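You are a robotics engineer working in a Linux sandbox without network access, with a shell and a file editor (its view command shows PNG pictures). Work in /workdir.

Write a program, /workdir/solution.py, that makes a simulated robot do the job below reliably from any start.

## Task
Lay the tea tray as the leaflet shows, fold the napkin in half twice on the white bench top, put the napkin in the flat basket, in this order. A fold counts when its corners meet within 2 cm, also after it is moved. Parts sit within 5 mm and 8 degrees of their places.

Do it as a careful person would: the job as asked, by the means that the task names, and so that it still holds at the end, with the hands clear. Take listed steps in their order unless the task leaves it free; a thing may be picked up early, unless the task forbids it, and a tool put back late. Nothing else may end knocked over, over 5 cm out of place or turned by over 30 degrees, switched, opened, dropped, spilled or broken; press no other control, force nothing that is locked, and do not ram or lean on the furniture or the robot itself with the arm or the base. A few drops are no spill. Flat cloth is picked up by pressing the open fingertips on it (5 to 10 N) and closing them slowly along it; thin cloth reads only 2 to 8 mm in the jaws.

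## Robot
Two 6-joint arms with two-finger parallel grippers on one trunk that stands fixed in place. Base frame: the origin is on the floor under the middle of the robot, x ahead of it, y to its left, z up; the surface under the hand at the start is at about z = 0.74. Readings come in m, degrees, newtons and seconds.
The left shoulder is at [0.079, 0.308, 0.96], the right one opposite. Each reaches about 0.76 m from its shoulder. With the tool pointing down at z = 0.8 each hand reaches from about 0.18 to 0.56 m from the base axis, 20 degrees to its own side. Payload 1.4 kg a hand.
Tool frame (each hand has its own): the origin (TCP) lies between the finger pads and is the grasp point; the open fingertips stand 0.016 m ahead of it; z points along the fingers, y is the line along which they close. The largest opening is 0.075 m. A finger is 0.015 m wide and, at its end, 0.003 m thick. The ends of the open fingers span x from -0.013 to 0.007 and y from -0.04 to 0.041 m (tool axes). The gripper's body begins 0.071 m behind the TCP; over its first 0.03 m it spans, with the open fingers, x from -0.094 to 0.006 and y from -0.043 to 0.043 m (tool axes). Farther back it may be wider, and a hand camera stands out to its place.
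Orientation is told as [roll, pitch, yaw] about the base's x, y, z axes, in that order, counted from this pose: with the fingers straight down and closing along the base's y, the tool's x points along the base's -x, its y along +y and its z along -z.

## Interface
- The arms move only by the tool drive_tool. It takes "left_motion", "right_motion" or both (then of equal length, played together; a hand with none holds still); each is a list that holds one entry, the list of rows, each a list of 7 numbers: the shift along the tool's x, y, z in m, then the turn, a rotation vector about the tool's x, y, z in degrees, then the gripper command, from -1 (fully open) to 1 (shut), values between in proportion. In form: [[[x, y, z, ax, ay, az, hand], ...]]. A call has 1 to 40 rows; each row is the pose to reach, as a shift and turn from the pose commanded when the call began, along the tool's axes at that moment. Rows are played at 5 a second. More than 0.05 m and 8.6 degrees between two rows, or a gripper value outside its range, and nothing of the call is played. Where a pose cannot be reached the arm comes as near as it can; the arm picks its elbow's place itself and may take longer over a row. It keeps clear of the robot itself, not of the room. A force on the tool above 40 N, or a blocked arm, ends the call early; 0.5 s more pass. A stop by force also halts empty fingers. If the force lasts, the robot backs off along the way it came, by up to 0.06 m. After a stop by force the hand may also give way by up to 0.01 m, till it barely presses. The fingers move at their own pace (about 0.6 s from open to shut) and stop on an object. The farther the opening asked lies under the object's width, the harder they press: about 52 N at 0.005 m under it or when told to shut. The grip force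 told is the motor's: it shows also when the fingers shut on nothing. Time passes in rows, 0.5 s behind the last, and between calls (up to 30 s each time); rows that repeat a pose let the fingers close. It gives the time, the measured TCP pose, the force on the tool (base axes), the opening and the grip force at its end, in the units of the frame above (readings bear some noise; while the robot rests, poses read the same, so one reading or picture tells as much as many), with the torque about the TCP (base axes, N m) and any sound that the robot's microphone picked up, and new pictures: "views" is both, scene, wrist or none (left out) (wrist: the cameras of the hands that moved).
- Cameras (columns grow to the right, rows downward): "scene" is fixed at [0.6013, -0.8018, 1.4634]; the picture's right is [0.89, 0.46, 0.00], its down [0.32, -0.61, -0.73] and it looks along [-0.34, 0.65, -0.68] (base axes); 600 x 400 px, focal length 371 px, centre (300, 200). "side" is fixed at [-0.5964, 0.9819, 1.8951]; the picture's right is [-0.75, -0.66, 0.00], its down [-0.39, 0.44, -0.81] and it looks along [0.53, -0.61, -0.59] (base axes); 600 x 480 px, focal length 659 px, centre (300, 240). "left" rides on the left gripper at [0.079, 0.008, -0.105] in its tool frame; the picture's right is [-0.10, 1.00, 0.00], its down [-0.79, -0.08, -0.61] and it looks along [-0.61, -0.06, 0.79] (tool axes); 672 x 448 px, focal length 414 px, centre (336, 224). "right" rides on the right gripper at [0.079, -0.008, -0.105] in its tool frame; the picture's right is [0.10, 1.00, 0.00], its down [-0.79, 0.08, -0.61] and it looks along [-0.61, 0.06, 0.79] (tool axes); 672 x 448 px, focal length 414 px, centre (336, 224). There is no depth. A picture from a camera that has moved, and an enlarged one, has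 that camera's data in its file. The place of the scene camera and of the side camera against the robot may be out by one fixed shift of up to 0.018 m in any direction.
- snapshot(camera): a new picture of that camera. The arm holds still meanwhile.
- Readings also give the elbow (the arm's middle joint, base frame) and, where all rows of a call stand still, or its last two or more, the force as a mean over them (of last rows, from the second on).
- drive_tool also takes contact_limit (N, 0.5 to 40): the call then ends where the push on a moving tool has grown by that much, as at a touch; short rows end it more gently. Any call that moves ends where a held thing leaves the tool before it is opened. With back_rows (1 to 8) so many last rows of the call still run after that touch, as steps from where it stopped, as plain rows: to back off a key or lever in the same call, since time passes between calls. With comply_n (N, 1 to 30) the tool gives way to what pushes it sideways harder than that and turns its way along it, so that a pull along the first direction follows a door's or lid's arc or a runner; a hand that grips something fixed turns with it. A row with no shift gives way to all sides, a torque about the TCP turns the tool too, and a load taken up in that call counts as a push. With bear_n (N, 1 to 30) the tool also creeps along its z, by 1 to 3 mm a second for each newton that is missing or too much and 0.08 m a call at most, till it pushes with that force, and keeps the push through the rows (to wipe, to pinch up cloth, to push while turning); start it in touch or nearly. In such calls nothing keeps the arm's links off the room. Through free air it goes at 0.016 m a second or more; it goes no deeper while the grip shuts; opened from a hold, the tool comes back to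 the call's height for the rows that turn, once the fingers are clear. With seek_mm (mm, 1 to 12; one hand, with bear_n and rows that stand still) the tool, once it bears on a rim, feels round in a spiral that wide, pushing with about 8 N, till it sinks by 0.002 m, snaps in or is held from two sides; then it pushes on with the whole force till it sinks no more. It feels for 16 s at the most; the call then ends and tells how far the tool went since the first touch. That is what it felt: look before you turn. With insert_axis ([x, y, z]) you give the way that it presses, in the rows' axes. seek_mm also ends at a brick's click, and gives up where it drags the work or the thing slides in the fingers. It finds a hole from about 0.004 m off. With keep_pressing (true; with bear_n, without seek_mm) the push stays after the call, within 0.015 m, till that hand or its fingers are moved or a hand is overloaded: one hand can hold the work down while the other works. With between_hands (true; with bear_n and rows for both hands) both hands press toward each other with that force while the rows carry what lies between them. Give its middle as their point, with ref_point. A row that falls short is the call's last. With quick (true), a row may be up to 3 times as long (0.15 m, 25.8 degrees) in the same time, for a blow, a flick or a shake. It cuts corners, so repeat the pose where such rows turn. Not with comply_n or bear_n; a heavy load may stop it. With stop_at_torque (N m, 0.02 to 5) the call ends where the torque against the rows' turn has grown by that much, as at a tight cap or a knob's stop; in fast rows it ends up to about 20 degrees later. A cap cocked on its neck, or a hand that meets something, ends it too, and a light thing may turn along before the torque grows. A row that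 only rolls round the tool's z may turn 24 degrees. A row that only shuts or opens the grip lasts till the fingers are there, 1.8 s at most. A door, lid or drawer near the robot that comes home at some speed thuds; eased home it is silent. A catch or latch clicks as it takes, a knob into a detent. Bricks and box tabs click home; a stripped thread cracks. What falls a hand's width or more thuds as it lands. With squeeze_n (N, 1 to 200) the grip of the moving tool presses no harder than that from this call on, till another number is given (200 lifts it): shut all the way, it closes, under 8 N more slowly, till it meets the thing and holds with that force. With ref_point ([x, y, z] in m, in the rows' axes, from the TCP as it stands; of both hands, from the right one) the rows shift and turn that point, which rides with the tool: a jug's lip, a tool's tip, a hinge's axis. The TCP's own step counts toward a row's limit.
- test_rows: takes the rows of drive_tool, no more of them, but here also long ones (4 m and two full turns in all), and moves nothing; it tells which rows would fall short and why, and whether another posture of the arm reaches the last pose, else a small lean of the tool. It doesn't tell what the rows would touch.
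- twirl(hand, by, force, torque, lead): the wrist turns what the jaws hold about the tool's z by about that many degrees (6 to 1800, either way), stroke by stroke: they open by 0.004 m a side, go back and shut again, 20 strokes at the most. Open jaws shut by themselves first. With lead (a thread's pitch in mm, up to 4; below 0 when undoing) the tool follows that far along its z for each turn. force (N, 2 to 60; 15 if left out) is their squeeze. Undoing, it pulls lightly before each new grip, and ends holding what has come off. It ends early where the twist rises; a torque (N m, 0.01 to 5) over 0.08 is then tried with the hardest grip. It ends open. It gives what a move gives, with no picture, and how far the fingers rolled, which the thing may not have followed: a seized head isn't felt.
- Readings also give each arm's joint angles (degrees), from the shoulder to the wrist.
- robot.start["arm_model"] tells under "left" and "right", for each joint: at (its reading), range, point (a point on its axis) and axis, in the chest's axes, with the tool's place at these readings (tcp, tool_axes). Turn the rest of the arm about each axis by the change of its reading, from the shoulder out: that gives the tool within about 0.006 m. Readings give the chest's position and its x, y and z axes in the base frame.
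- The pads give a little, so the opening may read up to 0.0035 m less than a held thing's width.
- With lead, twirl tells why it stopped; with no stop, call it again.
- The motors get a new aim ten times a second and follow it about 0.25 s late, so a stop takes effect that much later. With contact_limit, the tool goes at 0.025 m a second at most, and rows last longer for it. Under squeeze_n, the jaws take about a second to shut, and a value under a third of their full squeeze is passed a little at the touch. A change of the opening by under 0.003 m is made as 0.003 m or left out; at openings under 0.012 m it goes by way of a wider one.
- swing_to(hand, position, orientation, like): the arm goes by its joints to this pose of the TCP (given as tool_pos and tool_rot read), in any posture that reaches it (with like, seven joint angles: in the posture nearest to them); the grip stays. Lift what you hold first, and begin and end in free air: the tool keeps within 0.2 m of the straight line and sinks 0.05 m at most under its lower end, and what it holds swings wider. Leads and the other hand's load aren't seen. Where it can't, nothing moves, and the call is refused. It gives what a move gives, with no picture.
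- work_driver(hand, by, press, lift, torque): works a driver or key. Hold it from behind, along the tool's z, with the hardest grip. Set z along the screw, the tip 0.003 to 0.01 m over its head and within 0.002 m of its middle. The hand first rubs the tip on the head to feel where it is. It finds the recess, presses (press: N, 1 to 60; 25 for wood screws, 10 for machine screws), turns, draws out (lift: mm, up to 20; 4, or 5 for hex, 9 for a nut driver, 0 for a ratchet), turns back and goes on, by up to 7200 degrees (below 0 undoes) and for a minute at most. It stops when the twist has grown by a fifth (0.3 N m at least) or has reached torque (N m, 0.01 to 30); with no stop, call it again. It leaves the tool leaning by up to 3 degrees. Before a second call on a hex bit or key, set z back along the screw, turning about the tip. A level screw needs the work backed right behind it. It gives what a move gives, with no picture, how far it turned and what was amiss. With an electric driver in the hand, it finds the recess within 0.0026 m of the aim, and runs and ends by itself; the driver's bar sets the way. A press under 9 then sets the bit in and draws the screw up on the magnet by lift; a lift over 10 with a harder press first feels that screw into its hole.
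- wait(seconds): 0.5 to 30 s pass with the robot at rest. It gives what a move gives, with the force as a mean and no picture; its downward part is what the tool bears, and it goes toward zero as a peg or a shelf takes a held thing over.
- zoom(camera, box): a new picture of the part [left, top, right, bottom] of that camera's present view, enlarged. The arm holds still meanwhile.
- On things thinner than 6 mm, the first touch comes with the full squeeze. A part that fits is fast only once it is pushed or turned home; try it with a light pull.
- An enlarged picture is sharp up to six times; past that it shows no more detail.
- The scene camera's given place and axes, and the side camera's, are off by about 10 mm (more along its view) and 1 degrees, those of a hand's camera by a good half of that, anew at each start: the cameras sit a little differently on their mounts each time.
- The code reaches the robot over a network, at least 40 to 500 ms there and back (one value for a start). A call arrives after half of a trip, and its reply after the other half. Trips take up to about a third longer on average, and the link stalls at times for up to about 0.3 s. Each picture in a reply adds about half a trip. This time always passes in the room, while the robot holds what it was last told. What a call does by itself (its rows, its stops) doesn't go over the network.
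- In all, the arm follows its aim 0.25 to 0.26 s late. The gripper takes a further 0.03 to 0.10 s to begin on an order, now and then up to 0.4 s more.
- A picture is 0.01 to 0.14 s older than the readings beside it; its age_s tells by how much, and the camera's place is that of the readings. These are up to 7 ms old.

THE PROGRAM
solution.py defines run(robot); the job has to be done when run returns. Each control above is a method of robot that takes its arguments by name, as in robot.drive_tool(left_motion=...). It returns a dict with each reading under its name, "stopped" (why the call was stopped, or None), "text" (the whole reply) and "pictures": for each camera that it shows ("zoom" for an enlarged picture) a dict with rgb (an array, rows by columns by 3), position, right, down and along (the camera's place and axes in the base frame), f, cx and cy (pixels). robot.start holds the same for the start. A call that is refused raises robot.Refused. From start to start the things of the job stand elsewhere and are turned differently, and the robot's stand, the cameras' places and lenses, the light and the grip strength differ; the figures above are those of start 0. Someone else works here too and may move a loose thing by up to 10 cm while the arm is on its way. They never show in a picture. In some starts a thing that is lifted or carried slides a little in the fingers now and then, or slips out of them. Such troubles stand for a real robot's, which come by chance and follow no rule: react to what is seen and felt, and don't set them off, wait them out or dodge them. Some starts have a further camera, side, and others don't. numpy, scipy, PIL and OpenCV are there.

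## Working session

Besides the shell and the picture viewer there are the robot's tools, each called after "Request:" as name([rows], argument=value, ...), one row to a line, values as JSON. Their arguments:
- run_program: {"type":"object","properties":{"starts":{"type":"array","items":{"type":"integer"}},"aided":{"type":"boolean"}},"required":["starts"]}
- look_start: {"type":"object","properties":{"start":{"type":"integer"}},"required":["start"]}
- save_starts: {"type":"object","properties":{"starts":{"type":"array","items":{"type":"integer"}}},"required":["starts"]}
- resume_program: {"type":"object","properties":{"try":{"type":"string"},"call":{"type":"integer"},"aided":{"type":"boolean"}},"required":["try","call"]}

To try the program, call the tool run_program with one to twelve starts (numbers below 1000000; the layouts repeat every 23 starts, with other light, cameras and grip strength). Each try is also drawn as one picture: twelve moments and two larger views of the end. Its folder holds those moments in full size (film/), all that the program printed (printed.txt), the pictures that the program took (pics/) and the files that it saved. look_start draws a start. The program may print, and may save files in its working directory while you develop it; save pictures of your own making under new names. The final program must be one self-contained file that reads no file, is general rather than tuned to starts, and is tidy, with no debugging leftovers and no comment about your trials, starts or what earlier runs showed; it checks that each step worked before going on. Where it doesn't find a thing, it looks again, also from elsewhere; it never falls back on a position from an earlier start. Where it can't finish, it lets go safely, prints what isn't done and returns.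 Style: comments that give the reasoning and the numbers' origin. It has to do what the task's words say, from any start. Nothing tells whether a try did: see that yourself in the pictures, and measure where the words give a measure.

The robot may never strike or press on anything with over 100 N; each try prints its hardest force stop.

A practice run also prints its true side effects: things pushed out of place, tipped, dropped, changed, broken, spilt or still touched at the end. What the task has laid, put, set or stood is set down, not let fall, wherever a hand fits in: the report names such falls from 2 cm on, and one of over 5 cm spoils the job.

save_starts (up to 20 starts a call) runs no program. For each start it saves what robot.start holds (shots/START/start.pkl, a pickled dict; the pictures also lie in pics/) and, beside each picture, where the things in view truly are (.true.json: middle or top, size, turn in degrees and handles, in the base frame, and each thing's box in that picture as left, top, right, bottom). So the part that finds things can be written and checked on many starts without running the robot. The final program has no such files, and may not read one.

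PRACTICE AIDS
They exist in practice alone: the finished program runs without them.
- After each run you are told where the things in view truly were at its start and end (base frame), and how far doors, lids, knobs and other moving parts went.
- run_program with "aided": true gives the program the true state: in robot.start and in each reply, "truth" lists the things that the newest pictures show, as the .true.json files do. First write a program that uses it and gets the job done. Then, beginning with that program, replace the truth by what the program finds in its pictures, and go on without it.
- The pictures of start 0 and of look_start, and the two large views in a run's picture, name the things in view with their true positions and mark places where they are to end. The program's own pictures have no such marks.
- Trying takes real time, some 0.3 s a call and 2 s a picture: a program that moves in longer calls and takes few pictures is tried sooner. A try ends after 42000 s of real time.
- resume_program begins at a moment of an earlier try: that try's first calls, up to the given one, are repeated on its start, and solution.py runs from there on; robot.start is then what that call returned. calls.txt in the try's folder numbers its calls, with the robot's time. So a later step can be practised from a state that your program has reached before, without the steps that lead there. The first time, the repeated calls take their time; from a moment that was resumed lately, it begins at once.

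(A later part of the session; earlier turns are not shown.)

```bash
cd /workdir; cat src/80_napkin.py src/82_pinch.py
```

```text
# ---------------------------------------------------------------- seeing the napkin

NAPKIN = Kind('napkin', None, [((0.14, 0.8), (-0.1, 0.035))], None)
NAPKIN_SIDE = 0.304
FOLDED_EDGE = BENCH + 0.005  # about how high its edges stand once it is folded
CLOTH_GRID = grid_over([0.13, -0.62], [0.76, 0.42], 0.001)


class Sheet(namedtuple('Sheet', 'origin way')):
    """A frame on the bench, in millimetres and degrees: v runs toward the compass direction `way`, u to its right."""

    @property
    def u(self):
        return flat(self.way - np.pi / 2)

    @property
    def v(self):
        return flat(self.way)

    def at(self, u, v, z=0):
        return at_height(self.origin, BENCH) + (u * self.u + v * self.v + z * UP) / 1000

    def local(self, points):
        return (points - self.at(0, 0)) @ np.c_[self.u, self.v, UP] * 1000

    def moved(self, u, v):
        return Sheet(self.at(u, v), self.way)

    def halfway(self, other):
        return Sheet((self.origin + other.origin) / 2, (self.way + other.way) / 2)

    def pinch(self, arm, u, v, z, way, lean, tilt, spin):
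        return Pinch(arm, self.at(u, v, z), self.way + rad(way), *rad([lean, tilt, spin]))


def off_tray(room, points):
    """The tray's wood is reddish too, so it must not count as cloth."""
    return (abs(room.tray.local(points)[..., :2]) > TRAY_HALF + 0.008).any(axis=-1)


class Cloth:
    """The napkin's outline as seen from above, pieced together from pictures; its edges lie about `level`."""

    def __init__(self, room, views, level):
        red, shown = np.zeros((2, *CLOTH_GRID.shape[:2]))
        for view in (view.without(room.parts) for view in views):
            red += view.from_above(tint_of(view, NAPKIN), CLOTH_GRID, level)
            shown += view.from_above(view.clear, CLOTH_GRID, level)
        red = red / np.maximum(shown, 0.9) * off_tray(room, np.insert(CLOTH_GRID, 2, BENCH, axis=-1))
        # Closing by 15 mm takes out the white stripes.
        mask = cv2.morphologyEx((red > 0.5).astype(np.uint8), cv2.MORPH_CLOSE, np.ones((15, 15)))
        contour = max(cv2.findContours(mask, cv2.RETR_EXTERNAL, cv2.CHAIN_APPROX_NONE)[0], key=len, default=())
        if len(contour) < 120:
            raise Trouble('the napkin is not to be seen')
        columns, rows = contour[:, 0].T
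        self.outline = np.insert(CLOTH_GRID[rows, columns], 2, BENCH, axis=1)
        self.sure = cv2.erode((shown > 0.9).astype(np.uint8), np.ones((15, 15)))[rows, columns] > 0
        (x, y), self.size, degrees = cv2.minAreaRect(self.outline[:, :2].astype(np.float32))
        self.middle, self.way, self.level = np.array([x, y, BENCH]), rad(degrees), level

    @property
    def folds(self):
        """How many of its two sides are halved; None if a side is neither whole nor half, within 3 cm."""
        halved = [side < 0.75 * NAPKIN_SIDE for side in self.size]
        if all(abs(side - NAPKIN_SIDE / (1 + half)) < 0.03 for side, half in zip(self.size, halved)):
            return sum(halved)
        return None

    def farthest(self, direction):
        return self.outline[(self.outline @ direction).argmax()]

    def hem(self, point, outward):
        """Where the line through a point leaves the outline in this direction."""
        near = self.outline[abs((self.outline - point) @ cross(UP, outward)) < 0.007]
        if not len(near):
            raise Trouble('the napkin has an odd shape')
        reach = (near - point) @ outward
        return point + np.median(reach[reach > reach.max() - 0.008]) * outward

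    def middle_of_side(self, outward):
        """The point of a side that lies halfway between the two hems that meet it."""
        along = cross(UP, outward)
        ends = [self.hem(self.farthest(outward + way) - 0.018 * outward, way) for way in (along, -along)]
        return self.hem((ends[0] + ends[1]) / 2, outward)

    def squared(self, way):
        """The frame in the outline's middle that runs along its sides and most nearly this way."""
        return Sheet(self.middle, way + wrapped(4 * (self.way - way)) / 4)

    def near_left(self, way):
        """The frame in the near left corner that runs along the near side, a crease.

        The crease's rounded back shows about 5 mm inside of where a finger meets it.
        """
        rough = self.squared(way)
        quarter = np.ptp(rough.local(self.outline)[:, 0]) / 4
        a, b = (self.hem(rough.at(u, 0), -rough.v) for u in (-1.3 * quarter, 1.3 * quarter))
        sheet = Sheet(a, heading(b - a) + np.pi / 2)
        left = self.hem(sheet.at(0, 35), -sheet.u)
        return Sheet(self.hem(left + 0.02 * sheet.u, -sheet.v), sheet.way).moved(-25, -6)


def outline_near(room, spot, level):
    """Look at the napkin, which lay about this spot, till all of its outline has been seen, or nearly all; else None.

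    The two arms' pictures disagree by some millimetres, so the right one, which grips the creases, looks first.
    """
    views, cloth = [], None
    for arm, swing in zip([room.body.right] * 4 + [None] * 3, (0, -35, 35, -60, 0, 60, -30)):
        views += islice(looks_at(room, spot, [swing], 0, 0.38, arm), 1)
        with suppress(Trouble):
            cloth = Cloth(room, views, level)
            if cloth.sure.mean() > 0.97:
                break
            spot = cloth.outline[~cloth.sure].mean(axis=0)
    return cloth if cloth and cloth.sure.mean() > 0.8 else None


def find_napkin(room, level):
    """Take the napkin's outline: where it should be, or else wherever looks over the whole bench show it."""
    way = room.napkin.way if room.napkin else 0.0
    room.cloth = room.napkin and outline_near(room, room.napkin.origin, level)
    for looks in (OVERVIEW[:4], OVERVIEW[4:]):
        with suppress(Trouble):
            room.cloth = room.cloth or outline_near(room, Cloth(room, looks_everywhere(room, looks), level).middle, level)
    if not room.cloth:
        raise Trouble('the napkin is not to be seen')
    room.napkin = room.cloth.squared(way)
    trace('CLOTH', np.round(room.cloth.size, 3), room.cloth.middle, round(np.degrees(room.napkin.way)), round(room.cloth.sure.mean(), 2))


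def check_unmoved(room, arm):
    """What a hand's camera shows of the napkin's outline must lie about where it was taken; gives how far off it lies."""
    now = Cloth(room, [room.body.look(arm)], room.cloth.level)
    near = now.outline[now.sure & (np.linalg.norm(now.outline - arm.tips(), axis=1) < 0.2)]
    if len(near) < 60:
        return np.zeros(3)
    taken, shifts = cKDTree(room.cloth.outline), np.insert(grid_over([-0.024] * 2, [0.025] * 2, 0.001).reshape(-1, 2), 2, 0, axis=1)
    # One straight hem tells nothing along itself, so of shifts that fit alike the least is taken.
    misfits = np.minimum(taken.query(near[::4] - shifts[:, None])[0], 0.008).mean(axis=1) + 0.02 * np.linalg.norm(shifts, axis=1)
    trace('unmoved', len(near), np.percentile(taken.query(near)[0], 70).round(3), shifts[misfits.argmin()] * 1e3, misfits.min().round(4))
    if np.percentile(taken.query(near)[0], 70) > 0.022:
        raise Trouble('the napkin has been moved')
    return shifts[misfits.argmin()]


def flat_corner(room, view, near, outward):
    """The corner, pointing `outward`, of cloth that lies flat within 5 cm of a place, and whether it shows in full."""
    cloth = Cloth(room, [view], BENCH + 0.002)
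    reach = np.where(np.linalg.norm(cloth.outline - near, axis=1) < 0.05, cloth.outline @ outward, -np.inf)
    if not np.isfinite(reach.max()):
        return near + 0.015 * outward, False
    return cloth.outline[reach.argmax()], cloth.sure[reach.argmax()]


def raised_corner(room, views, near, outward):
    """The corner, pointing `outward`, of cloth that stands in the air near a place, where two sight lines cross."""
    across_rays = []
    for view in views:
        pixels = grid_over([0.5, 0.5], view.size, 1).swapaxes(0, 1)
        red = tint_of(view, NAPKIN) * view.without(room.parts).clear * off_tray(room, view.on_level(pixels, TRAY_RIM))
        expected, beyond = view.pixels(np.array([near, near + 0.01 * outward]))
        pieces = cv2.connectedComponents(((red > 0.5) & (np.linalg.norm(pixels - expected, axis=2) < 90)).astype(np.uint8))[1]
        sizes = np.bincount(pieces.ravel())
        cloth = pixels[(pieces > 0) & (sizes[pieces] > 60)]
        if not len(cloth):
            raise Trouble('the raised corner of the napkin is not to be seen')
        ray = unit(view.rays(cloth[(cloth @ (beyond - expected)).argmax()]))
        across_rays.append(np.eye(3) - np.outer(ray, ray))
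    return np.linalg.solve(sum(across_rays), sum(plane @ view.place for plane, view in zip(across_rays, views)))


# ---------------------------------------------------------------- hands at the cloth

class Pinch(namedtuple('Pinch', 'arm tips way lean tilt spin')):
    """A hand at the cloth, known by the middle of its fingertips.

    From straight down the fingers lean toward the compass direction `way` and tilt to the left of it.
    With a spin of 90 degrees about themselves, either way round, they close along `way`.
    """

    @property
    def axes(self):
        return about_z(self.way) @ turn([0, -self.lean, 0]) @ turn([self.tilt, 0, 0]) @ FINGERS_DOWN @ about_z(self.spin)

    def shifted(self, by):
        return self._replace(tips=self.tips + by)

    def backed(self, by):
        return self.shifted(-by * self.axes[:, 2])

    def opened(self, gap):
        """Where the hand is once it has opened this far with its lower finger staying put."""
        across_jaws = self.axes[:, 1]
        return self.shifted(gap / 2 * np.sign(across_jaws[2]) * across_jaws)

    def toward(self, other, share):
        return Pinch(self.arm, *(a + share * (b - a) for a, b in zip(self[1:], other[1:])))

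    def posture(self, seed=None):
        return self.arm.solve(self.tips - FINGERTIP * self.axes[:, 2], self.axes, seed)

    def reached(self, seed):
        """The posture, with the fingers leaning outward by as much as a bent elbow demands."""
        level = flat(self.arm.bearing(self.tips)[0] - np.pi / 2)
        for lean in rad(np.arange(0, 25, 2)):
            axes = turn(lean * level) @ self.axes
            q = self.arm.solve(self.tips - FINGERTIP * axes[:, 2], axes, seed)
            if q is not None and self.arm.elbow(q) > TIGHT_ELBOW:
                return q
        q = self.posture(seed)
        if q is None:
            raise Trouble(f'the {self.arm.side} arm does not reach that far')
        return q


# A pinch that the cloth calls for; the changes of its way, lean, tilt and spin (degrees) that the cloth
# puts up with; the opening; and a function that gives the other pinches that go with it.
Station = namedtuple('Station', 'pinch leeway gap company', defaults=(((), (), (), ()), 0.0, lambda pinch: []))
Plan = namedtuple('Plan', 'cost stages')
NO_PLAN = Plan(np.inf, None)
TIGHT_ELBOW = rad(31)


def strain(value, easy, limit):
    """A cost that grows from 0, where a value is easy, to 3 at its limit, and has no end beyond that."""
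    share = (value - easy) / (limit - easy)
    return np.inf if share > 1 else 3 * max(0.0, share) ** 2


class Planner:
    """Picks, within the stations' leeway, pinches that the arms reach with ease and that keep them clear."""

    def __init__(self, room):
        self.room = room
        # Near the tea set, each arm is some 5 mm unsure of where the other has put things.
        self.gauges = {arm: room.gauge(arm, alone=True, touching=True, margin=0.006) for arm in room.body.arms}

    def fit(self, station, change):
        """The station's pinch with a change, what it costs the arm, and the balls that fill the arm."""
        pinch = Pinch(*station.pinch[:2], *(np.array(station.pinch[2:]) + rad(change)))
        cost, balls = 0.0, []
        for one in [pinch] + station.company(pinch):
            q = one.posture()
            elbow = 0.0 if q is None else one.arm.elbow(q)
            if elbow < TIGHT_ELBOW:
                return pinch, np.inf, None
            play = np.minimum(q - one.arm.low, one.arm.high - q).min()
            cost = max(cost, strain(elbow, EASY_ELBOW + 0.1, TIGHT_ELBOW) + strain(play, rad(12), rad(1))
                       + strain(self.gauges[one.arm](q, station.gap), 0.02, 0.002))
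            balls.append(arm_balls(one.arm, q, station.gap))
        return pinch, cost, [np.concatenate(column) for column in zip(*balls)]

    def choose(self, stage, changes_before, limit):
        """The cheapest pinches for one stage: (cost, pinches, their changes). Ten degrees of change cost 1."""
        offers = [[((abs(change).sum() + abs(change - before).sum() / 2) / 10, change, cache(partial(self.fit, station, change)))
                   for change in np.array(list(product(*((0, *more) for more in station.leeway))))]
                  for station, before in zip(stage, changes_before)]
        best = limit, None, None
        for offer in sorted(product(*offers), key=lambda offer: sum(cost for cost, _, _ in offer)):
            costs, changes, fits = zip(*offer)
            if sum(costs) >= best[0]:
                break
            pinches, strains, balls = zip(*(fit() for fit in fits))
            cost = sum(costs) + sum(strains)
            if cost < best[0] and len(balls) == 2:
                (one, radii), (other, other_radii) = balls
                cost += strain((cdist(one, other) - radii[:, None] - other_radii).min(), 0.018, 0.004)
            if cost < best[0]:
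                best = cost, list(pinches), changes
        return best

    def arrange(self, stages, limit=np.inf):
        """A plan, cheaper than `limit`, for stages that each hold a station for one hand or for both."""
        total, chosen, changes = 0.0, [], {}
        for stage in stages:
            arms = [station.pinch.arm for station in stage]
            cost, pinches, new = self.choose(stage, [changes.get(arm, 0) for arm in arms], limit - total)
            if not pinches:
                return NO_PLAN
            total, chosen = total + cost, chosen + [pinches]
            changes.update(zip(arms, new))
        return Plan(total, chosen)


def move(room, stages, step=0.012, rows=None, **options):
    """Move the hands together through stages, each a pinch for every hand, by `step` a row or in so many rows a stage."""
    tracks = {pinch.arm: [pinch.arm.goal] for pinch in stages[0]}
    for before, after in zip([[arm.pinch for arm in tracks]] + stages, stages):
        count = rows or 1 + int(max(max(np.linalg.norm(b.tips - a.tips) / step, np.linalg.norm(turn_of(b.axes @ a.axes.T)) / rad(6))
                                    for a, b in zip(before, after)))
        for (a, b), row in product(zip(before, after), range(count)):
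            tracks[a.arm].append(a.toward(b, (row + 1) / count).reached(tracks[a.arm][-1]))
    if not room.body.play({arm: track[1:] for arm, track in tracks.items()}, cloth=True, **options):
        raise Trouble('a hand was stopped at the napkin')
    for pinch in stages[-1]:
        pinch.arm.pinch = pinch


def raised(pinches, by):
    return [pinch.shifted(by * UP) for pinch in pinches]


def hover(room, pinch, gap):
    """Take the open hand to a pinch by a clear way."""
    goal = pinch.posture()
    if goal is None or not room.go(pinch.arm, goal, gap):
        raise Trouble(f'no clear way for the {pinch.arm.side} hand to the napkin')
    pinch.arm.pinch = pinch


def feel_bench(arm, height):
    """The middle of the fingertips is known to be this far above the bench: take the arm's error in height out."""
    arm.shift = arm.shift - (arm.tips()[2] - BENCH - height) * UP


def change_jaws(room, pinches, gap):
    """Go to these pinches while the opening changes in step, by 8 mm a row."""
    count = 2 + int(abs(gap - pinches[0].arm.jaws) / 0.008)
    move(room, [pinches], rows=count, gaps={pinch.arm: np.linspace(pinch.arm.jaws, gap, count + 1)[1:] for pinch in pinches})


def shut(room, pinches, pushes=None):
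    """Shut the jaws slowly, which a low squeeze does, and then hard."""
    for _ in range(4):
        move(room, [pinches], rows=1, gaps={pinch.arm: 0.0 for pinch in pinches}, pushes=pushes, squeeze_n=30)
        trace('slow', *[round(pinch.arm.gap * 1e3, 1) for pinch in pinches])
        if all(pinch.arm.gap < 0.006 for pinch in pinches):
            break
    move(room, [pinches], rows=3, pushes=pushes, squeeze_n=200)


def check_cloth(pinches, least=0.0007):
    """The jaws read 1.1 mm on one ply and 1.6 to 2.2 mm on two."""
    for pinch in pinches:
        if pinch.arm.gap < least:
            raise Trouble(f'the {pinch.arm.side} hand has not got hold of the napkin')


def let_go(room, pinches, gap=0.016):
    """Open just enough, and draw the fingers out along themselves."""
    wide = [pinch.opened(gap) for pinch in pinches]
    change_jaws(room, wide, gap)
    move(room, [[pinch.backed(0.05) for pinch in wide]], 0.008)


def feel_cloth(pinches):
    """The fingertips rest on the cloth, a millimetre above these pinches."""
    for pinch in pinches:
        feel_bench(pinch.arm, pinch.tips[2] - BENCH + 0.001)


def press(room, pinches, force):
    """Press the fingertips on the cloth till the force reads right; gives the pushes for that."""
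    pushes = {pinch.arm: 0.0 for pinch in pinches}
    for _ in range(4):
        more = {arm: np.clip(push + force - arm.force[2], 0, 20) for arm, push in pushes.items()}
        feel_cloth(pinches)
        for pinch in pinches:
            pinch.arm.goal, pinch.arm.pinch = pinch.posture(pinch.arm.goal), pinch
        move(room, [pinches], rows=5, pushes={arm: np.interp(range(1, 6), [0, 3], [pushes[arm], more[arm]]) for arm in more})
        pushes = more
        if all(abs(arm.force[2] - force) < 1.5 for arm in pushes):
            break
    feel_cloth(pinches)
    return pushes


def unpress(room, pinches, pushes):
    move(room, [pinches], rows=3, pushes={arm: np.linspace(push, 0, 4)[1:] for arm, push in pushes.items()})


def lean_on(room, pinches, gap, force):
    """Bring the open hands straight down on the cloth and press; gives the pushes."""
    for pinch in raised(pinches, 0.05):
        hover(room, pinch, gap)
    check_unmoved(room, room.body.right)
    move(room, [raised(pinches, 0.025)])
    room.body.settle([pinch.arm for pinch in pinches], 0.001, 3)
    move(room, [raised(pinches, -0.004)], 0.004)
    return press(room, pinches, force)


def pinch_shut(room, pinches, gap, pushes, least=0.0007):
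    """Shut the jaws, which press on the cloth, and take the pressure off."""
    shut(room, pinches, pushes)
    try:
        check_cloth(pinches, least)
    except Trouble:
        # Opening under pressure smooths a ridge out again.
        move(room, [pinches], rows=6, gaps={arm: np.linspace(0.01, gap, 6) for arm in pushes}, pushes=pushes)
        raise
    finally:
        unpress(room, pinches, pushes)
    feel_cloth(pinches)


def astride(pinch, gap):
    """The open hand that shuts to this pinch with its lower fingertip keeping its height."""
    return pinch.shifted(gap / 2 * abs(pinch.axes[2, 1]) * UP)


def crease_company(gap, pinch):
    beside = astride(pinch, gap).shifted(-0.02 * flat(pinch.way))
    return [astride(pinch, gap), beside, beside.shifted(0.04 * UP)]


def touch_bench(room, pinch, height):
    """Learn the bench's level with the lower fingertip, which lies this far below the middle of the two."""
    move(room, [raised([pinch], 0.008)])
    room.body.settle([pinch.arm], 0.001, 3)
    move(room, [raised([pinch], -0.007)] * 2, 0.004)
    feel_bench(pinch.arm, height)


def take_crease(room, pinch, gap, run_up):
    """Grip a crease without pressing on it, which would shift the layers: the lower finger skims the bench.

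    With `run_up` the hand advances as it shuts, so that the upper finger comes nearly straight down
    and does not drag the top layer of a crease that stands high.
    """
    over, beside, above = crease_company(gap, pinch)
    hover(room, above, gap)
    check_unmoved(room, pinch.arm)
    touch_bench(room, beside, over.tips[2] - pinch.tips[2])
    way_in = [raised([beside], 0.005), raised([beside], 0.002)] if run_up else [*(raised([one], 0.022) for one in (beside, over)), [over]]
    move(room, way_in, 0.008)
    room.body.settle([pinch.arm], 0.001, 3)
    change_jaws(room, [pinch], 0.012)
    shut(room, [pinch])
    check_cloth([pinch])


def deeper(pinch, attempt):
    """Each new attempt at a crease bites 3 mm deeper."""
    return pinch.shifted(0.003 * attempt * flat(pinch.way))


def set_cloth_down(room):
    """After trouble: lower the shut hands together till one is 35 mm over the bench, clear of any rim, and open them."""
    arms = [arm for arm in room.body.arms if arm.jaws == 0 and not arm.load]
    for arm in arms:
        room.body.renew_aim(arm)
    drop = min((arm.tips()[2] - BENCH - 0.035 for arm in arms), default=0.0)
    tracks = {arm: straight(arm, arm.goal, arm.pose(arm.goal)[0] - drop * UP, arm.pose(arm.goal)[1]) for arm in arms}
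    if drop > 0 and all(tracks.values()):
        room.body.play(tracks, cloth=True, contact_limit=20)
    if arms:
        room.body.play({arm: [arm.goal] * 3 for arm in arms}, {arm: 0.03 for arm in arms})
```

```bash
cd /workdir; cat src/30_view.py src/50_room.py
```

```text
# ---------------------------------------------------------------- pictures

class View:
    """A hand camera's picture; its pose follows the arm's calibration."""

    def __init__(self, picture, arm):
        self.rgb = np.asarray(picture['rgb'])[..., :3]
        self.f, self.centre = picture['f'], np.array([picture['cx'], picture['cy']])
        self.size = np.array(self.rgb.shape[1::-1])
        self.place = np.array(picture['position'], float)
        self.axes = squared_up(np.array([picture['right'], picture['down'], picture['along']]).T)
        self.arm, self.source = arm, self
        tool = self.axes @ turn(MOUNTS[arm.side][1]).T
        self.q, self.gap = arm.joints_read_at(self.place - tool @ MOUNTS[arm.side][0], tool), arm.gap
        self.recalibrate()

    def recalibrate(self):
        place, axes = self.arm.pose(self.q)
        self.place, self.axes = place + axes @ self.arm.mount, axes @ self.arm.mount_axes

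    def moved(self, place, axes):
        """The same picture, taken for one from another camera pose."""
        other = copy(self)
        other.place, other.axes = place, axes
        return other

    def without(self, parts, margin=6):
        """The same picture with these parts, and so many pixels round them, counted as hidden."""
        other = self.moved(self.place, self.axes)
        other.clear = self.clear.copy()
        for part in parts:
            other.clear[cv2.dilate(part.mask(self), np.ones((2 * margin + 1,) * 2)) > 0] = 0
        return other

    def changed(self, change):
        return self.moved(self.place + change[:3], turn(change[3:]) @ self.axes)

    def pixels(self, points):
        local = (np.asarray(points) - self.place) @ self.axes
        return self.centre + self.f * local[..., :2] / np.maximum(local[..., 2:], 1e-3)

    def edge(self, points, ways, outward):
        """Pixels of points on edges that run along `ways`, and the edges' outward normals in the picture."""
        pixels = self.pixels(points)
        normals = unit(self.pixels(points + 1e-4 * ways) - pixels + 1e-12)[:, ::-1] * [1, -1]
        return pixels, normals * np.sign(((self.pixels(points + 1e-4 * outward) - pixels) * normals).sum(axis=1))[:, None]

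    def rays(self, pixels):
        local = (np.asarray(pixels, float) - self.centre) / self.f
        return np.concatenate([local, np.ones_like(local[..., :1])], axis=-1) @ self.axes.T

    def on_level(self, pixels, z):
        rays = self.rays(pixels)
        return self.place + rays * (z - self.place[2]) / np.minimum(rays[..., 2:], -1e-3)

    def inside(self, pixels, margin=2):
        return ((pixels > margin) & (pixels < self.size - margin)).all(axis=-1)

    @cached_property
    def clear(self):
        """1 where the picture shows the room, 0 where the camera's own gripper is in the way."""
        mask = np.ones(self.rgb.shape[:2], np.uint8)
        outlines = finger_pixels(self, self.arm.mount, self.arm.mount_axes, FINGER_SHADOW)
        for outline in outlines:
            cv2.fillPoly(mask, [np.round(outline).astype(np.int32)], 0)
        mask[int(outlines[:, 0, 1].min()) - 45:] = 0
        return cv2.erode(mask, np.ones((5, 5), np.uint8)).astype(np.float32)

    def shows(self, pixels, margin=2):
        return self.inside(pixels, margin) & (sample(self.clear, pixels) > 0.99)

    @cached_property
    def white(self):
        """The colour of the white bench in this picture."""
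        pixels = grid_over([2, 2], self.size, 4)
        spots = self.on_level(pixels, BENCH)
        on_bench = (spots[..., 0] > 0.2) & (spots[..., 0] < 0.85) & (abs(spots[..., 1]) < 0.75) & self.shows(pixels)
        some = sample(self.rgb, pixels)[on_bench].astype(np.float32) + 2
        grey = some[(some.min(axis=1) > 0.8 * some.max(axis=1)) & (some[:, 1] > 0.45 * self.arm.white[1])]
        if len(grey) > 500:
            # Where the bench is overexposed it tells nothing of the cast, which then stays as it was.
            bench = grey[grey[:, 1] >= np.percentile(grey[:, 1], 50)]
            unclipped = bench[bench.max(axis=1) < 252]
            cast = np.median(unclipped, axis=0) if len(unclipped) > 200 else self.arm.white
            self.arm.white = cast * np.median(bench[:, 1]) / cast[1]
        return self.arm.white

    @property
    def colour(self):
        return balanced(self.source)

    def from_above(self, image, grid, z):
        """An image of this view, redrawn on a grid of places (..., 2) at height z; 0 where unseen."""
        pixels = self.pixels(np.concatenate([grid, np.full(grid.shape[:-1] + (1,), z)], axis=-1))
        return sample(image * self.clear, pixels) * self.inside(pixels)


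@lru_cache(maxsize=3)
def balanced(view):
    """A picture with its cast and exposure taken out: the white bench is about (1, 1, 1)."""
    return np.minimum((view.rgb.astype(np.float32) + 2) / view.white, 257 / view.white.max())


def grid_over(low, high, step):
    return np.stack(np.meshgrid(np.arange(low[0], high[0], step), np.arange(low[1], high[1], step),
                                indexing='ij'), axis=-1)


def ramp(values, zero, one):
    return np.clip((values - zero) / (one - zero), 0, 1).astype(np.float32)


def sample(image, pixels):
    """Image values at sub-pixel places; the last axis is the colour, if there is one."""
    where = np.asarray(pixels, np.float32).reshape(-1, pixels.shape[-2], 2) - 0.5
    values = cv2.remap(image, where, None, cv2.INTER_LINEAR, borderMode=cv2.BORDER_REPLICATE)
    return values.reshape(pixels.shape[:-1] + image.shape[2:])


def peak_of(curves):
    """Sub-sample place and height of each row's highest point."""
    rows = np.arange(len(curves))
    best = curves[:, 1:-1].argmax(axis=1) + 1
    a, b, c = curves[rows, best - 1], curves[rows, best], curves[rows, best + 1]
    return best + np.clip(0.5 * (a - c) / np.minimum(a - 2 * b + c, -1e-9), -0.5, 0.5), b


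def across(pixels, normals, reach):
    """Half-pixel steps along the normals, and the places that they lead to."""
    steps = np.arange(-reach, reach + 0.25, 0.5)
    return steps, pixels[:, None] + normals[:, None] * steps[:, None]


# ---------------------------------------------------------------- keeping clear

def finger_balls():
    """Balls (x, y, z, radius) that fill one finger, in the tool frame with y from its inner face."""
    balls = []
    for z in (0.014, 0.008, 0.001, -0.008, -0.019, -0.032, -0.047, -0.062):
        radius = np.interp(z, [-0.07, -0.051, -0.013, 0.016], [0.026, 0.021, 0.007, 0.003]) / 2
        far = np.interp(z, [-0.065, -0.033, 0.001, 0.016], [-0.09, -0.048, -0.018, -0.0054])
        count = int((0.006 - far) / max(2.5 * radius, 0.008)) + 1
        balls += [(x, radius, z, radius) for x in np.linspace(far + radius, 0.006 - radius, count)]
    return np.array(balls)


FINGER_BALLS = finger_balls()
OPEN_FINGERS = np.vstack([(FINGER_BALLS + [0, FULL_GAP / 2, 0, 0]) * [1, side, 1, 1] for side in (1, -1)])
# The gripper's body, the wrist behind it (0.044 off the TCP) and the camera's rod, with some room to spare.
HAND_BALLS = np.array([(x, y, -0.09, 0.022) for x in (-0.076, -0.044, -0.012) for y in (-0.028, 0, 0.028)]
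                      + [(-0.044, 0, z, 0.04) for z in (-0.125, -0.16, -0.2)]
                      + [(x, 0, -0.116, 0.012) for x in (0.005, 0.025, 0.045, 0.065)])
# The slab that carries the shoulders, as the robot's own reach test bounds it.
SLAB_FRONT, SLAB_TOP, SLAB_HALF = 0.15, 0.85, 0.52
# From the camera toward the middle of what the fingers leave free of its picture (tool axes).
SIGHT_LINE = np.array([-0.454, 0.0, 0.891])
RISES = (0, 0.008, 0.016, 0.028, 0.042, 0.06, 0.085, 0.12, 0.16)


def arm_balls(arm, q, gap):
    """Balls that fill the arm from its elbow on: (centres, radii), the fingers' first."""
    place, axes, joints = arm.true_chain(q)
    finger = FINGER_BALLS + [0, gap / 2, 0, 0]
    camera = np.r_[arm.mount - 0.009 * arm.mount_axes[:, 2], 0.017]
    hand = np.vstack([finger, finger * [1, -1, 1, 1], HAND_BALLS, camera])
    motor = joints[5] + 0.065 * unit(cross(cross(axes[:, 2], joints[4] - joints[5]), axes[:, 2])) + 0.03 * -axes[:, 2]
    links = np.vstack([motor, np.linspace(joints[3], joints[2], 6), np.linspace(joints[2], joints[1], 6)[1:4]])
    return np.vstack([place + hand[:, :3] @ axes.T, links]), np.r_[hand[:, 3], np.full(len(links), 0.045)]


def rim_points(landmark, half, top):
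    """Points along the top of a landmark's rectangular rim."""
    t = np.linspace(-1, 1, 60)
    square = np.vstack([np.c_[t, 0 * t + side][:, ::way] for side in (-1, 1) for way in (-1, 1)])
    return np.c_[landmark.place[:2] + square * half @ landmark.axes[:2, :2].T, np.full(len(square), top)]


class Room:
    """What is known to stand on the bench, and the ways round it."""

    def __init__(self, body):
        self.body, self.parts = body, []
        self.tray = self.basket = None
        self.leaflet = Leaflet([0.63, 0.0, BENCH], 0.0, 1.0)
        self.unknown = 0.08        # up to this height anything may stand, till the parts are found
        self.label_known = False   # whether the tin's turn has been read off an edge of its label
        self.cloth = None          # the napkin's outline as it was last seen
        self.napkin = None         # a frame in the middle of where the napkin should be now

    def others(self, part):
        return [other for other in self.parts if other is not part]

    def note_label(self, tin, view, others=()):
        self.label_known |= read_label(tin, view, others, guess=not self.label_known)

    def gauge(self, arm, near=(), alone=False, touching=False, margin=0.0):
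        """A function that tells the least distance of the arm (posture, opening) from everything.

        The parts in `near` are being worked on and may come 8 mm closer; the others count as `margin` larger.
        `alone` leaves the other arm out, and `touching` lets the fingers come down on the bench.
        """
        others = [part for part in self.parts if part not in near and part is not arm.load]
        skins = [[part.at(part.kind.shape.skin) for part in parts] for parts in (near, others)]
        # A load may slide down in the fingers on its way, so it counts the rims as higher.
        rims = [rim_points(thing, half, top + 0.008 * bool(arm.load)) for thing, half, top
                in ((self.tray, TRAY_HALF, TRAY_RIM), (self.basket, BASKET_HALF, BASKET_RIM)) if thing]
        trees = [(cKDTree(np.vstack(points)), allowance) for points, allowance in zip(skins + [rims], (0.008, -margin, 0.0)) if points]
        other = self.body.other(arm)
        other_centres, other_radii = arm_balls(other, other.goal, other.jaws)
        fingers, ground = 2 * len(FINGER_BALLS), BENCH + self.unknown
        load = arm.load and arm.held[0] + arm.load.kind.shape.skin[::3] @ arm.held[1].T

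        def clearance(q, gap):
            centres, radii = arm_balls(arm, q, gap)
            distances = [] if alone else [(cdist(centres, other_centres) - radii[:, None] - other_radii).min() - 0.01]
            centres, radii = centres[:-3], radii[:-3]
            distances.append((centres[fingers:, 2] - radii[fingers:]).min() - ground)
            distances += [] if touching else [centres[:, 2].min() - ground + 0.012]
            if load is not None:
                place, axes = arm.pose(q)
                centres, radii = np.vstack([centres, place + load @ axes.T]), np.r_[radii, np.zeros(len(load))]
            for gaps in (from_trunk(centres), self.leaflet.distance(centres),
                         *(tree.query(centres, distance_upper_bound=0.1)[0] + more for tree, more in trees)):
                distances.append((gaps - radii).min())
            # The robot refuses to bring the camera or the open fingers near its trunk, and goes by its readings in that.
            place, axes = arm.chain(q)[:2]
            guarded = np.vstack([OPEN_FINGERS, np.r_[MOUNTS[arm.side][0], 0.006]])
            return min(*distances, (from_trunk(place + guarded[:, :3] @ axes.T) - guarded[:, 3]).min() - 0.02)
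        return clearance

    def route(self, arm, goal, gap, near=()):
        """Postures from where the arm is to `goal` that keep clear, or None.

        A part may slip from the fingers, so it stays upright and as low as it can: each 25 mm
        above its lower end counts as much as going the way once more.
        """
        clearance = self.gauge(arm, near)
        ends = [(arm.pose(q)[0], clearance(q, gap) - 0.002) for q in (arm.goal, goal)]

        def clear(q):
            # 15 mm all round, or what the two ends leave while the hand is near them.
            return q is not None and clearance(q, gap) > min(
                0.015, *(space + 0.1 * apart(arm.pose(q)[0], end) for end, space in ends))
        best, least = None, np.inf
        for bow in (0, 0.04, -0.04, 0.08, -0.08, 0.13, -0.13, 0.2, -0.2):
            stations = sweep(arm, arm.goal, goal, bow)
            places = np.array([place for place, _, _ in stations])
            steps = np.linalg.norm(np.gradient(places, axis=0), axis=1) + 1e-3
            rises, cost = [], steps.sum()
            for step, (place, axes, seed) in zip(steps, stations):
                if cost < least:
                    rises.append(next((rise for rise in RISES if clear(drawn_in(arm, place + rise * UP, axes, seed))), np.inf))
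                    cost += step * rises[-1] / (0.025 if arm.load else 0.2)
            if cost < least:
                track = over_rises(arm, stations, rises, goal)
                if track and all(map(clear, track)):
                    best, least = track, cost
        return best

    def follow(self, arm, track, step=0.04, gap=None, **options):
        """Move through postures in free air."""
        if not self.body.play({arm: paced(arm, track, step)}, None if gap is None else {arm: gap}, **options):
            self.body.renew_aim(arm)
            raise Trouble(f'the {arm.side} arm was stopped on its way')

    def go(self, arm, goal, gap=FULL_GAP, near=()):
        """Take the empty hand to a posture; False if there is no clear way."""
        track = self.route(arm, goal, max(gap, arm.jaws), near)
        if track:
            self.follow(arm, track, gap=gap)
        return bool(track)

    def park(self, arm):
        """Take the hand up and out to its own side."""
        goal = arm.solve(np.array([0.22, 0.55 * arm.sign, 1.02]), hand_axes(0.9 * arm.sign, 0.3))
        if abs(goal - arm.goal).max() < 0.2 or self.go(arm, goal):
            return
        # From a tight place it may rise straight up with less room than a way needs.
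        clearance, up = self.gauge(arm, touching=True), lifted(arm, arm.goal, 0.97)
        if min(clearance(q, arm.jaws) for q in up) > min(0.0, clearance(arm.goal, arm.jaws)) - 0.003:
            self.follow(arm, up, 0.02)
        if not self.go(arm, goal):
            raise Trouble(f'no way to take the {arm.side} arm aside')

    def peer(self, arm, spot, yaw, tilt, distance):
        """A picture of a spot, from as near to this direction (degrees) and distance as can be, or None."""
        clearance = self.gauge(arm)
        options = product((0, 15, -15, 35, -35), (0, 8, -8, 16, 26, 36), (1, 0.88, 1.12, 0.76, 1.3))
        for swing, lean, share in sorted(options, key=lambda o: abs(o[0]) / 2 + abs(o[1]) + 60 * abs(o[2] - 1)):
            axes = hand_axes(rad(yaw + swing), rad(tilt + lean))
            goal = arm.solve(spot - axes @ (share * distance * SIGHT_LINE + arm.mount), axes)
            try:
                if goal is not None and arm.elbow(goal) > EASY_ELBOW and clearance(goal, FULL_GAP) > 0.02 and self.go(arm, goal):
                    return self.body.look(arm)
            except Trouble:
                break
        return None


def from_trunk(points):
    """Distance of points from the slab and the two shoulder posts on it."""
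    x, y, z = points.T
    beyond = np.maximum(np.c_[x - SLAB_FRONT, abs(y) - SLAB_HALF, z - SLAB_TOP], 0)
    return np.minimum(np.linalg.norm(beyond, axis=1), np.maximum(np.hypot(x - 0.06, abs(y) - 0.3) - 0.06, z - 1.02))


def drawn_in(arm, place, axes, seed):
    """The posture for a pose; where reach runs out, the hand draws back toward the shoulder. None if that fails."""
    there = arm.pose(seed)
    if np.allclose(there[0], place, atol=1e-4) and np.allclose(there[1], axes, atol=1e-3):
        return seed
    back = -flat(arm.bearing(place)[0])
    postures = (arm.solve(place + by * back, axes, seed) for by in (0, 0.008, 0.02, 0.04, 0.07, 0.11))
    return next((q for q in postures if q is not None and arm.elbow(q) > min(arm.elbow(seed), EASY_ELBOW) - 0.03), None)


def lifted(arm, q, z):
    """Postures that raise the TCP to a height, as far as it will go."""
    (place, axes), track = arm.pose(q), [q]
    for height in np.linspace(place[2], z, int((z - place[2]) / 0.015) + 2)[1:] if z > place[2] + 0.002 else ():
        higher = drawn_in(arm, at_height(place, height), axes, track[-1])
        track += [] if higher is None else [higher]
    return track


def sweep(arm, start, end, bow):
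    """Stations (place, axes, posture near it) on the joints' way, bowed aside in a half ellipse that deep."""
    p, far = arm.pose(start)[0], arm.pose(end)[0]
    aside = flat(heading(far - p) + np.pi / 2)
    count = int(max((np.linalg.norm(far - p) + 2 * abs(bow)) / 0.02, abs(end - start).max() / 0.12)) + 3
    stations = []
    for angle in np.linspace(0, np.pi, count):
        q = start + (end - start) * (angle / np.pi + (1 - np.cos(angle)) / 2) / 2
        place, axes = arm.pose(q)
        if arm.load:
            place, axes = at_height(place, min(p[2], far[2])), arm.upright(axes)
        stations.append((place + bow * np.sin(angle) * aside, axes, q))
    return stations


def over_rises(arm, stations, rises, goal):
    """A track, in steps of 0.06 rad at most, that passes each station and its neighbours that high up, or None."""
    index = np.arange(len(rises))
    heights = np.array([place[2] for place, _, _ in stations]) + rises
    heights[[0, -1]] = np.maximum(heights[[0, -1]], [arm.pose(q)[0][2] for q in (arm.goal, goal)])
    if arm.load or max(rises) > 0:
        heights = (heights - 0.025 * np.maximum(abs(index - index[:, None]) - 1, 0)).max(axis=1)
    corners = [drawn_in(arm, at_height(place, z), axes, seed) for (place, axes, seed), z in zip(stations, heights)]
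    if any(q is None for q in corners):
        return None
    return filled(lifted(arm, arm.goal, heights[0]) + corners[1:-1] + lifted(arm, goal, heights[-1])[::-1], 0.06)
```

```bash
cd /workdir; cat exp/probe.py exp/full.py; cat t137.py; cat dev_util.py | head -80
```

```text
ROOM=[None]; ORDER=[2,1,0,3]
SHOTS={'fin':(40,90,40),'apex':(90,70,60),'low':(75,70,20),'gripped':(100,70,10),'entry':(0,200,10),'in':(0,0,20)}
def fmt(L): return [str(l.round().astype(int).tolist()).replace(' ','') for l in np.atleast_2d(L)]
def picture(tag,at,arm=None):
    robot=LOG[0]; robot.tag=tag
    if arm: robot.snapshot(camera=arm.side)
    else: shot(robot,at,55)
    robot.tag=''
def probe(label,sheet,value=None,idx=None):
    robot=LOG[0]; C=nap(robot); gaps=['%.1f'%(a.gap*1e3) for a in ROOM[0].body.arms]
    if label in SHOTS and PICS[0]: picture(label,sheet.at(*SHOTS[label]))
    if C is None: trace(label,'no truth',*gaps); return value
    C=C[ORDER]; L=sheet.local(C)
    if idx is not None:
        true=C[idx:idx+2].mean(0); miss=value-true
        if idx==0: miss[2]=0
        trace(label,*fmt(L),'seen',*fmt(sheet.local(value)),'off %d'%(np.linalg.norm(miss)*1e3)); return value if np.linalg.norm(miss)<TRUST[0] else (true if idx else at_height(true,BENCH))
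    if label in('down','low','packet','gripped','entry','in','done','basket'):
        trace(label,*fmt(L-L.mean(0)),'at',*fmt(L.mean(0)),'MAX %d'%(cdist(C,C).max()*1e3),*gaps,'' if value is None else round(value))
    else: trace(label,*fmt(L),*gaps,'' if value is None else round(value))
PICS=[True]; TRUST=[.012]
def guarded(body):
    def run(robot):
        robot,room,n=setup(robot); ROOM[0]=room
        try: body(robot,room,n)
        except Trouble as e:
            import traceback; trace('GAVE UP',e,[f.name+str(f.lineno) for f in traceback.extract_tb(e.__traceback__)])
        except Exception:
            import traceback; trace(traceback.format_exc()); print('CRASH')
        finally: save_room(robot,room)
    return run
def devs(name,plan):
    trace('PLAN',name,round(plan.cost,1))
PROBE=[None]

import os,traceback
_run,_Room,_lay,_survey,_fold,_away=run,Room,lay_tray,survey,fold_napkin,put_napkin_away
class Room(_Room):
    def __init__(s,b): _Room.__init__(s,b); ROOM[0]=s
def _timed(name,f):
    def g(room):
        LOG[0].tag=name; trace('=====',name,'clock',round(LOG[0].last['clock']),'real',round(time.time()-T0)); f(room)
    return g
survey,lay_tray,fold_napkin,put_napkin_away=[_timed(n,f) for n,f in(('survey',_survey),('tray',_lay),('fold',_fold),('away',_away))]
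_print=print
def print(*a,**k):
    _print(*a,**k)
    if 'file' not in k:
        e=sys.exc_info()[1]; trace('PRINT',*a,[f.name+str(f.lineno) for f in traceback.extract_tb(e.__traceback__)] if e else '')
def run(robot):
    global T0
    T0=time.time(); robot=LOG[0]=Logged(robot); TRUST[0]=1e9; PICS[0]=False
    try: _run(robot); probe('basket',basket_sheet(ROOM[0])) if ROOM[0].basket else 0
    except Exception: trace(traceback.format_exc()); _print('CRASH')
    finally: trace('===== end','clock',round(robot.last['clock']),'real',round(time.time()-T0)); save_room(robot,ROOM[0])
import glob,re,sys,numpy as np
def parse(l):
    v=[list(map(int,m.split(','))) for m in re.findall(r'\[(-?\d+,-?\d+,-?\d+)\]',l)]
    w=l.split('MAX')[1].split()
    return np.array(v[:4],float),np.array(v[4]),int(w[0]),w[2]
def f(P):
    b,t=P[0]-P[1],P[3]-P[2]; o=P[2]-P[1]
    return '%d,%d|%d,%d|%d,%d'%(b[0],b[1],t[0],t[1],o[0],o[1])
for run in sys.argv[1:]:
  for d in sorted(glob.glob(f'runs/{run}_start*')):
    row=d[-3:]; mode=None
    for l in open(d+'/trace.txt'):
        w=l.split()
        if len(w)<2: continue
        if w[1]=='VARIANT': row+=' V'+'/'.join(w[3:])
        if w[1]=='foot': row+=f' foot{w[2]}({w[5]}) '+' '.join(w[7:]).replace('.','').replace(' ','/')
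        if w[1]=='tips' and mode: row+=' tips'+w[2]
        if w[1] in('EMPTY','GAVE','STOP','no') : row+=' '+' '.join(w[1:3])
        if w[1]=='WORM': print(row); row='      W'+'/'.join(w[3:8])+' e'+w[9]; mode='w'
        if w[1]=='went': row+=' went '+' '.join(w[2:5])
        if 'MAX' not in l: continue
        P,at,m,g=parse(l)
        if w[1]=='packet':
            if mode: print(row); row='   '
            mode='s'; P0,at0=P,at; row+=f' pa {f(P)}'
        elif mode=='s' and w[1] in('down','gripped'): row+=f' {w[1][:2]} {f(P-P0)} mv{at[0]-at0[0]}'+(f' g{g}' if w[1]=='gripped' else '')
        elif mode=='s' and w[1]=='in': row+=f' g{g}'
        elif mode=='s' and w[1]=='basket': row+=f' ba {f(P)} m{m} at{at[:2]}'
        elif mode=='w': row+=f' {w[1][:3]} {f(P)} z{P[3,2]-P[2,2]:.0f} m{m}'
    print(row)
import pickle, json, numpy as np, cv2
from PIL import Image
def load(s): return pickle.load(open(f'/workdir/shots/{s}/start.pkl','rb'))
def truth(s):
    import glob
    out=[]
    for f in glob.glob(f'/workdir/shots/{s}/pics/*.true.json'):
        for t in json.load(open(f))['things']:
            key=(t['name'],tuple(t.get('centre',t.get('top'))))
            if key not in [k for k,_ in out]: out.append((key,t))
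    return [t for _,t in out]
def sheet(ims,cols,path,labels=None):
    h=max(i.shape[0] for i in ims); w=max(i.shape[1] for i in ims)
    rows=(len(ims)+cols-1)//cols
    S=np.zeros((rows*h,cols*w,3),np.uint8)
    for k,i in enumerate(ims):
        i=np.ascontiguousarray(i).copy()
        if i.ndim==2: i=np.dstack([i]*3)
        if labels: cv2.putText(i,str(labels[k]),(4,16),0,0.55,(255,255,0),2)
        S[k//cols*h:k//cols*h+i.shape[0],k%cols*w:k%cols*w+i.shape[1]]=i
    Image.fromarray(S).save(path)
def loadlog(run):
    L=pickle.load(open(f'/workdir/runs/{run}/log.pkl','rb'))
    last=L['start']
    for e in L['log']:
        if 'clock' in e['r']: last=e['r']
        e['last']=last
    return L
def pic(e):
    c,p=next(iter(e['r']['pictures'].items()))
    return dict(p,rgb=cv2.imdecode(p['png'],1))
```

```bash
cd /workdir; cat exp/base.py 2>/dev/null | head -120; ls exp; cat mk.sh; cat t134.py; grep -h "WORM" runs/049_start*/trace.txt | cut -c1-200; ls runs/049_start230
```

```text
import numpy as np, pickle, time
from scipy.spatial.transform import Rotation as Rot
R0=np.diag([-1.,1,-1])
def rpy(r,p,y): return Rot.from_euler('xyz',[r,p,y],degrees=True).as_matrix()@R0
def to_rpy(R): return Rot.from_matrix(R@R0).as_euler('xyz',degrees=True)
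def rv(R): return Rot.from_matrix(R).as_rotvec()
def ex(v): return Rot.from_rotvec(v).as_matrix()
def proj(p,P):
    d=np.array(P)-p['position']; z=d@p['along']
    return np.array([p['cx']+p['f']*(d@p['right'])/z,p['cy']+p['f']*(d@p['down'])/z]).T
class Bot:
    def __init__(s,robot):
        s.r=robot; s.last=robot.start; s.log=[]
        s.cmd={h:s.pose(h) for h in('left','right')}
        s.grip={h:1-2*s.last[h+'_finger_gap']/0.075 for h in('left','right')}
        s.truth=robot.start.get('truth')
    def pose(s,h): return np.array(s.last[h+'_tool_pos']),rpy(*s.last[h+'_tool_rot'])
    def note(s,r,tag=''):
        if 'clock' in r: s.last=r
        s.log.append(dict(tag=tag,r=r,cmd={h:s.cmd[h] for h in s.cmd}))
        return r
    def rows(s,h,way,n):
        p0,Rc=s.cmd[h]; out=[]; pa,Ra=p0,Rc; ga=s.grip[h]
        for (p,R,g),k in zip(way,n):
            if g is None: g=ga
            w=rv(Ra.T@R)
            for i in range(1,k+1):
                t=i/k
                out.append([*(Rc.T@(pa+(np.array(p)-pa)*t-p0)),*np.degrees(rv(Rc.T@Ra@ex(w*t))),float(np.clip(ga+(g-ga)*t,-1,1))])
            pa,Ra,ga=np.array(p,float),R,g
        return [[float(x) for x in r] for r in out],(pa,Ra),ga
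    def go(s,ways,step=0.03,turn=7,nmin=1,tag='',**kw):
        ns=None
        for h,way in ways.items():
            pa,Ra=s.cmd[h]; n=[]
            for p,R,g in way:
                n.append(int(max(nmin,np.ceil(np.linalg.norm(p-pa)/step),np.ceil(np.degrees(np.linalg.norm(rv(Ra.T@R)))/turn)))); pa,Ra=np.array(p,float),R
            ns=n if ns is None else list(np.maximum(ns,n))
        a={}
        for h,way in ways.items():
            rows,c,g=s.rows(h,way,ns); a[h+'_motion']=[rows]; s.cmd[h]=c; s.grip[h]=g
        r=s.r.drive_tool(**a,**kw)
        return s.note(r,tag)
    def mv(s,h,p,R=None,g=None,**kw):
        return s.go({h:[(np.array(p,float),s.cmd[h][1] if R is None else R,g)]},**kw)
    def swing(s,h,p,R,tag=''):
        r=s.r.swing_to(hand=h,position=[float(x) for x in p],orientation=[float(x) for x in to_rpy(R)])
        s.cmd[h]=(np.array(p,float),R); return s.note(r,tag)
    def show(s,h,tag=''):
        p,R=s.pose(h); c,Rc=s.cmd[h]; r=s.last
        print(f"{tag} t={r['clock']} {h} p={np.round(p,4)} err={np.round((p-c)*1e3,1)} rot={np.round(np.degrees(rv(R@Rc.T)),1)} F={r[h+'_force']} gap={r[h+'_finger_gap']} gf={r[h+'_gripper_force']} stop={r['stopped']}")
    def extra(s):
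        print('   >>',[l for l in s.last['text'].split('\n') if not l.startswith(('left_','right_','chest','clock'))])
    def snap(s,c,tag=''): return s.note(s.r.snapshot(camera=c),tag)['pictures'][c]
    def save(s,n='log.pkl'): pickle.dump(dict(start=s.r.start,log=s.log),open(n,'wb'))
a.py
b.py
base.py
c.py
cals.py
carry.py
common.py
d.py
devlog.py
e.py
f.py
fold.py
full.py
g.py
grip.py
h.py
i.py
j.py
k.py
kin.py
l.py
m.py
n.py
nap.py
o.py
p.py
pinch.py
probe.py
q.py
r.py
s.py
t.py
tmp.py
tools.py
u.py
v.py
w.py
x.py
y.py
z.py
za.py
zb.py
zc.py
zd.py
ze.py
zf.py
zg.py
zh.py
zi.py
#!/bin/sh
cd /workdir; cat src/*.py exp/devlog.py exp/cals.py exp/nap.py "$@" > solution.py
import sys
from dev_util import *
# t134.py cols RUN/start/tag[/k]  crops round the napkin
cols=int(sys.argv[1]); ims=[];lab=[]
for spec in sys.argv[2:]:
    run,s,tag,*k=spec.split('/'); L=loadlog(f'{run}_start{s}')
    es=[e for e in L['log'] if e['r'].get('pictures') and e.get('tag')==tag]
    if not es: continue
    e=es[int(k[0]) if k else 0]; im=pic(e)['rgb'][::-1,::-1]
    f=im.astype(float); red=((f[...,0]>1.7*f[...,1])&(f[...,0]>1.5*f[...,2])&(f[...,0]>40)&(f[...,2]>.8*f[...,1])).astype(np.uint8)
    red=cv2.morphologyEx(red,cv2.MORPH_CLOSE,np.ones((15,15))); k,lb,st,c=cv2.connectedComponentsWithStats(red)
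    i=1+st[1:,4].argmax(); x,y,w,h=st[i,:4]; m=max(w,h)//2+20; cx,cy=x+w//2,y+h//2
    im=cv2.getRectSubPix(np.ascontiguousarray(im),(2*m,2*m),(float(cx),float(cy)))
    im=(255*(np.clip(im/np.percentile(im,97),0,1))**.7).astype(np.uint8)
    ims.append(cv2.resize(im,(440,440),interpolation=cv2.INTER_CUBIC)); lab.append(f"{s} {tag}")
sheet(ims,cols,'v/a.png',lab)
106 WORM 5 4 28 64 12 0 e 19 hem [-75,12,0] truth [-2,30] [-2,29] [-5,34] [14,30] turn 9
121 WORM 1 4 28 45 4 0 e 13 hem [-78,13,0] truth [-1,28] [-2,27] [-5,32] [8,27] turn 10
120 WORM 4 4 28 32 8 0 e 9 hem [-343,134,0] truth [1,33] [0,36] [-4,34] [4,24] turn 13
141 WORM 0 4 28 45 8 0 e 9 hem [-346,136,0] truth [3,30] [0,33] [-3,32] [6,23] turn 14
137 WORM 4 4 28 32 8 0 e 5 hem [-66,25,0] truth [3,41] [-1,42] [-4,37] [1,23] turn 5
156 WORM 1 4 28 45 4 0 e 5 hem [-67,28,0] truth [1,38] [-2,38] [-5,34] [-1,19] turn 6
108 WORM 5 4 28 64 12 0 e 25 hem [-83,31,0] truth [5,29] [2,34] [-4,35] [21,33] turn 5
125 WORM 2 7 0 55 8 1 e 14 hem [-89,59,0] truth [6,1] [1,3] [-4,3] [10,9] turn 4
114 WORM 0 4 28 45 8 0 e 7 hem [-80,30,0] truth [0,34] [2,26] [0,36] [8,28] turn 0
129 WORM 2 7 0 55 8 1 e 10 hem [-79,61,0] truth [-4,0] [1,-7] [-5,2] [5,-2] turn 1
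143 WORM 0 4 28 45 8 0 e 12 hem [-404,-6,0] truth [16,29] [9,28] [2,34] [13,26] turn 36
158 WORM 3 4 70 60 8 0 e 11 hem [-383,-37,0] truth [11,65] [4,65] [-3,70] [7,63] turn 36
141 WORM 1 4 28 45 4 0 e 11 hem [-383,-18,0] truth [3,19] [0,26] [0,31] [11,24] turn 20
159 WORM 3 4 70 60 8 0 e 11 hem [-366,-56,0] truth [-4,60] [-8,65] [-6,72] [3,65] turn 19
102 WORM 1 4 28 45 4 0 e 23 hem [-88,35,0] truth [4,30] [-1,29] [-3,33] [19,24] turn 3
118 WORM 4 4 28 32 8 0 e 6 hem [-90,33,0] truth [1,31] [-1,31] [17,33] [4,22] turn 3
108 WORM 2 7 0 55 8 1 e 18 hem [-89,45,0] truth [-4,10] [-4,11] [-7,7] [10,14] turn 7
124 WORM 4 4 28 32 8 0 e 9 hem [-85,18,0] truth [5,35] [7,35] [2,34] [10,37] turn 7
115 WORM 2 7 0 55 8 1 e 18 hem [-76,56,0] truth [4,0] [4,0] [-5,4] [14,10] turn 2
133 WORM 5 4 28 64 12 0 e 8 hem [-75,27,0] truth [5,25] [4,26] [1,33] [9,35] turn -2
173 WORM 3 4 70 60 8 0 e 7 hem [-392,18,0] truth [2,67] [-4,65] [-4,72] [3,63] turn 8
188 WORM 5 4 28 64 12 0 e 8 hem [-400,62,0] truth [2,22] [-4,20] [-5,28] [3,19] turn 6
115 WORM 3 4 70 60 8 0 e 25 hem [-84,-4,0] truth [0,67] [-4,69] [-6,74] [19,67] turn 1
130 WORM 0 4 28 45 8 0 e 14 hem [-89,40,0] truth [1,23] [-3,24] [-3,29] [11,22] turn 1
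calls.txt
film
film.png
log.pkl
pics
printed.txt
solution.py
trace.txt
```

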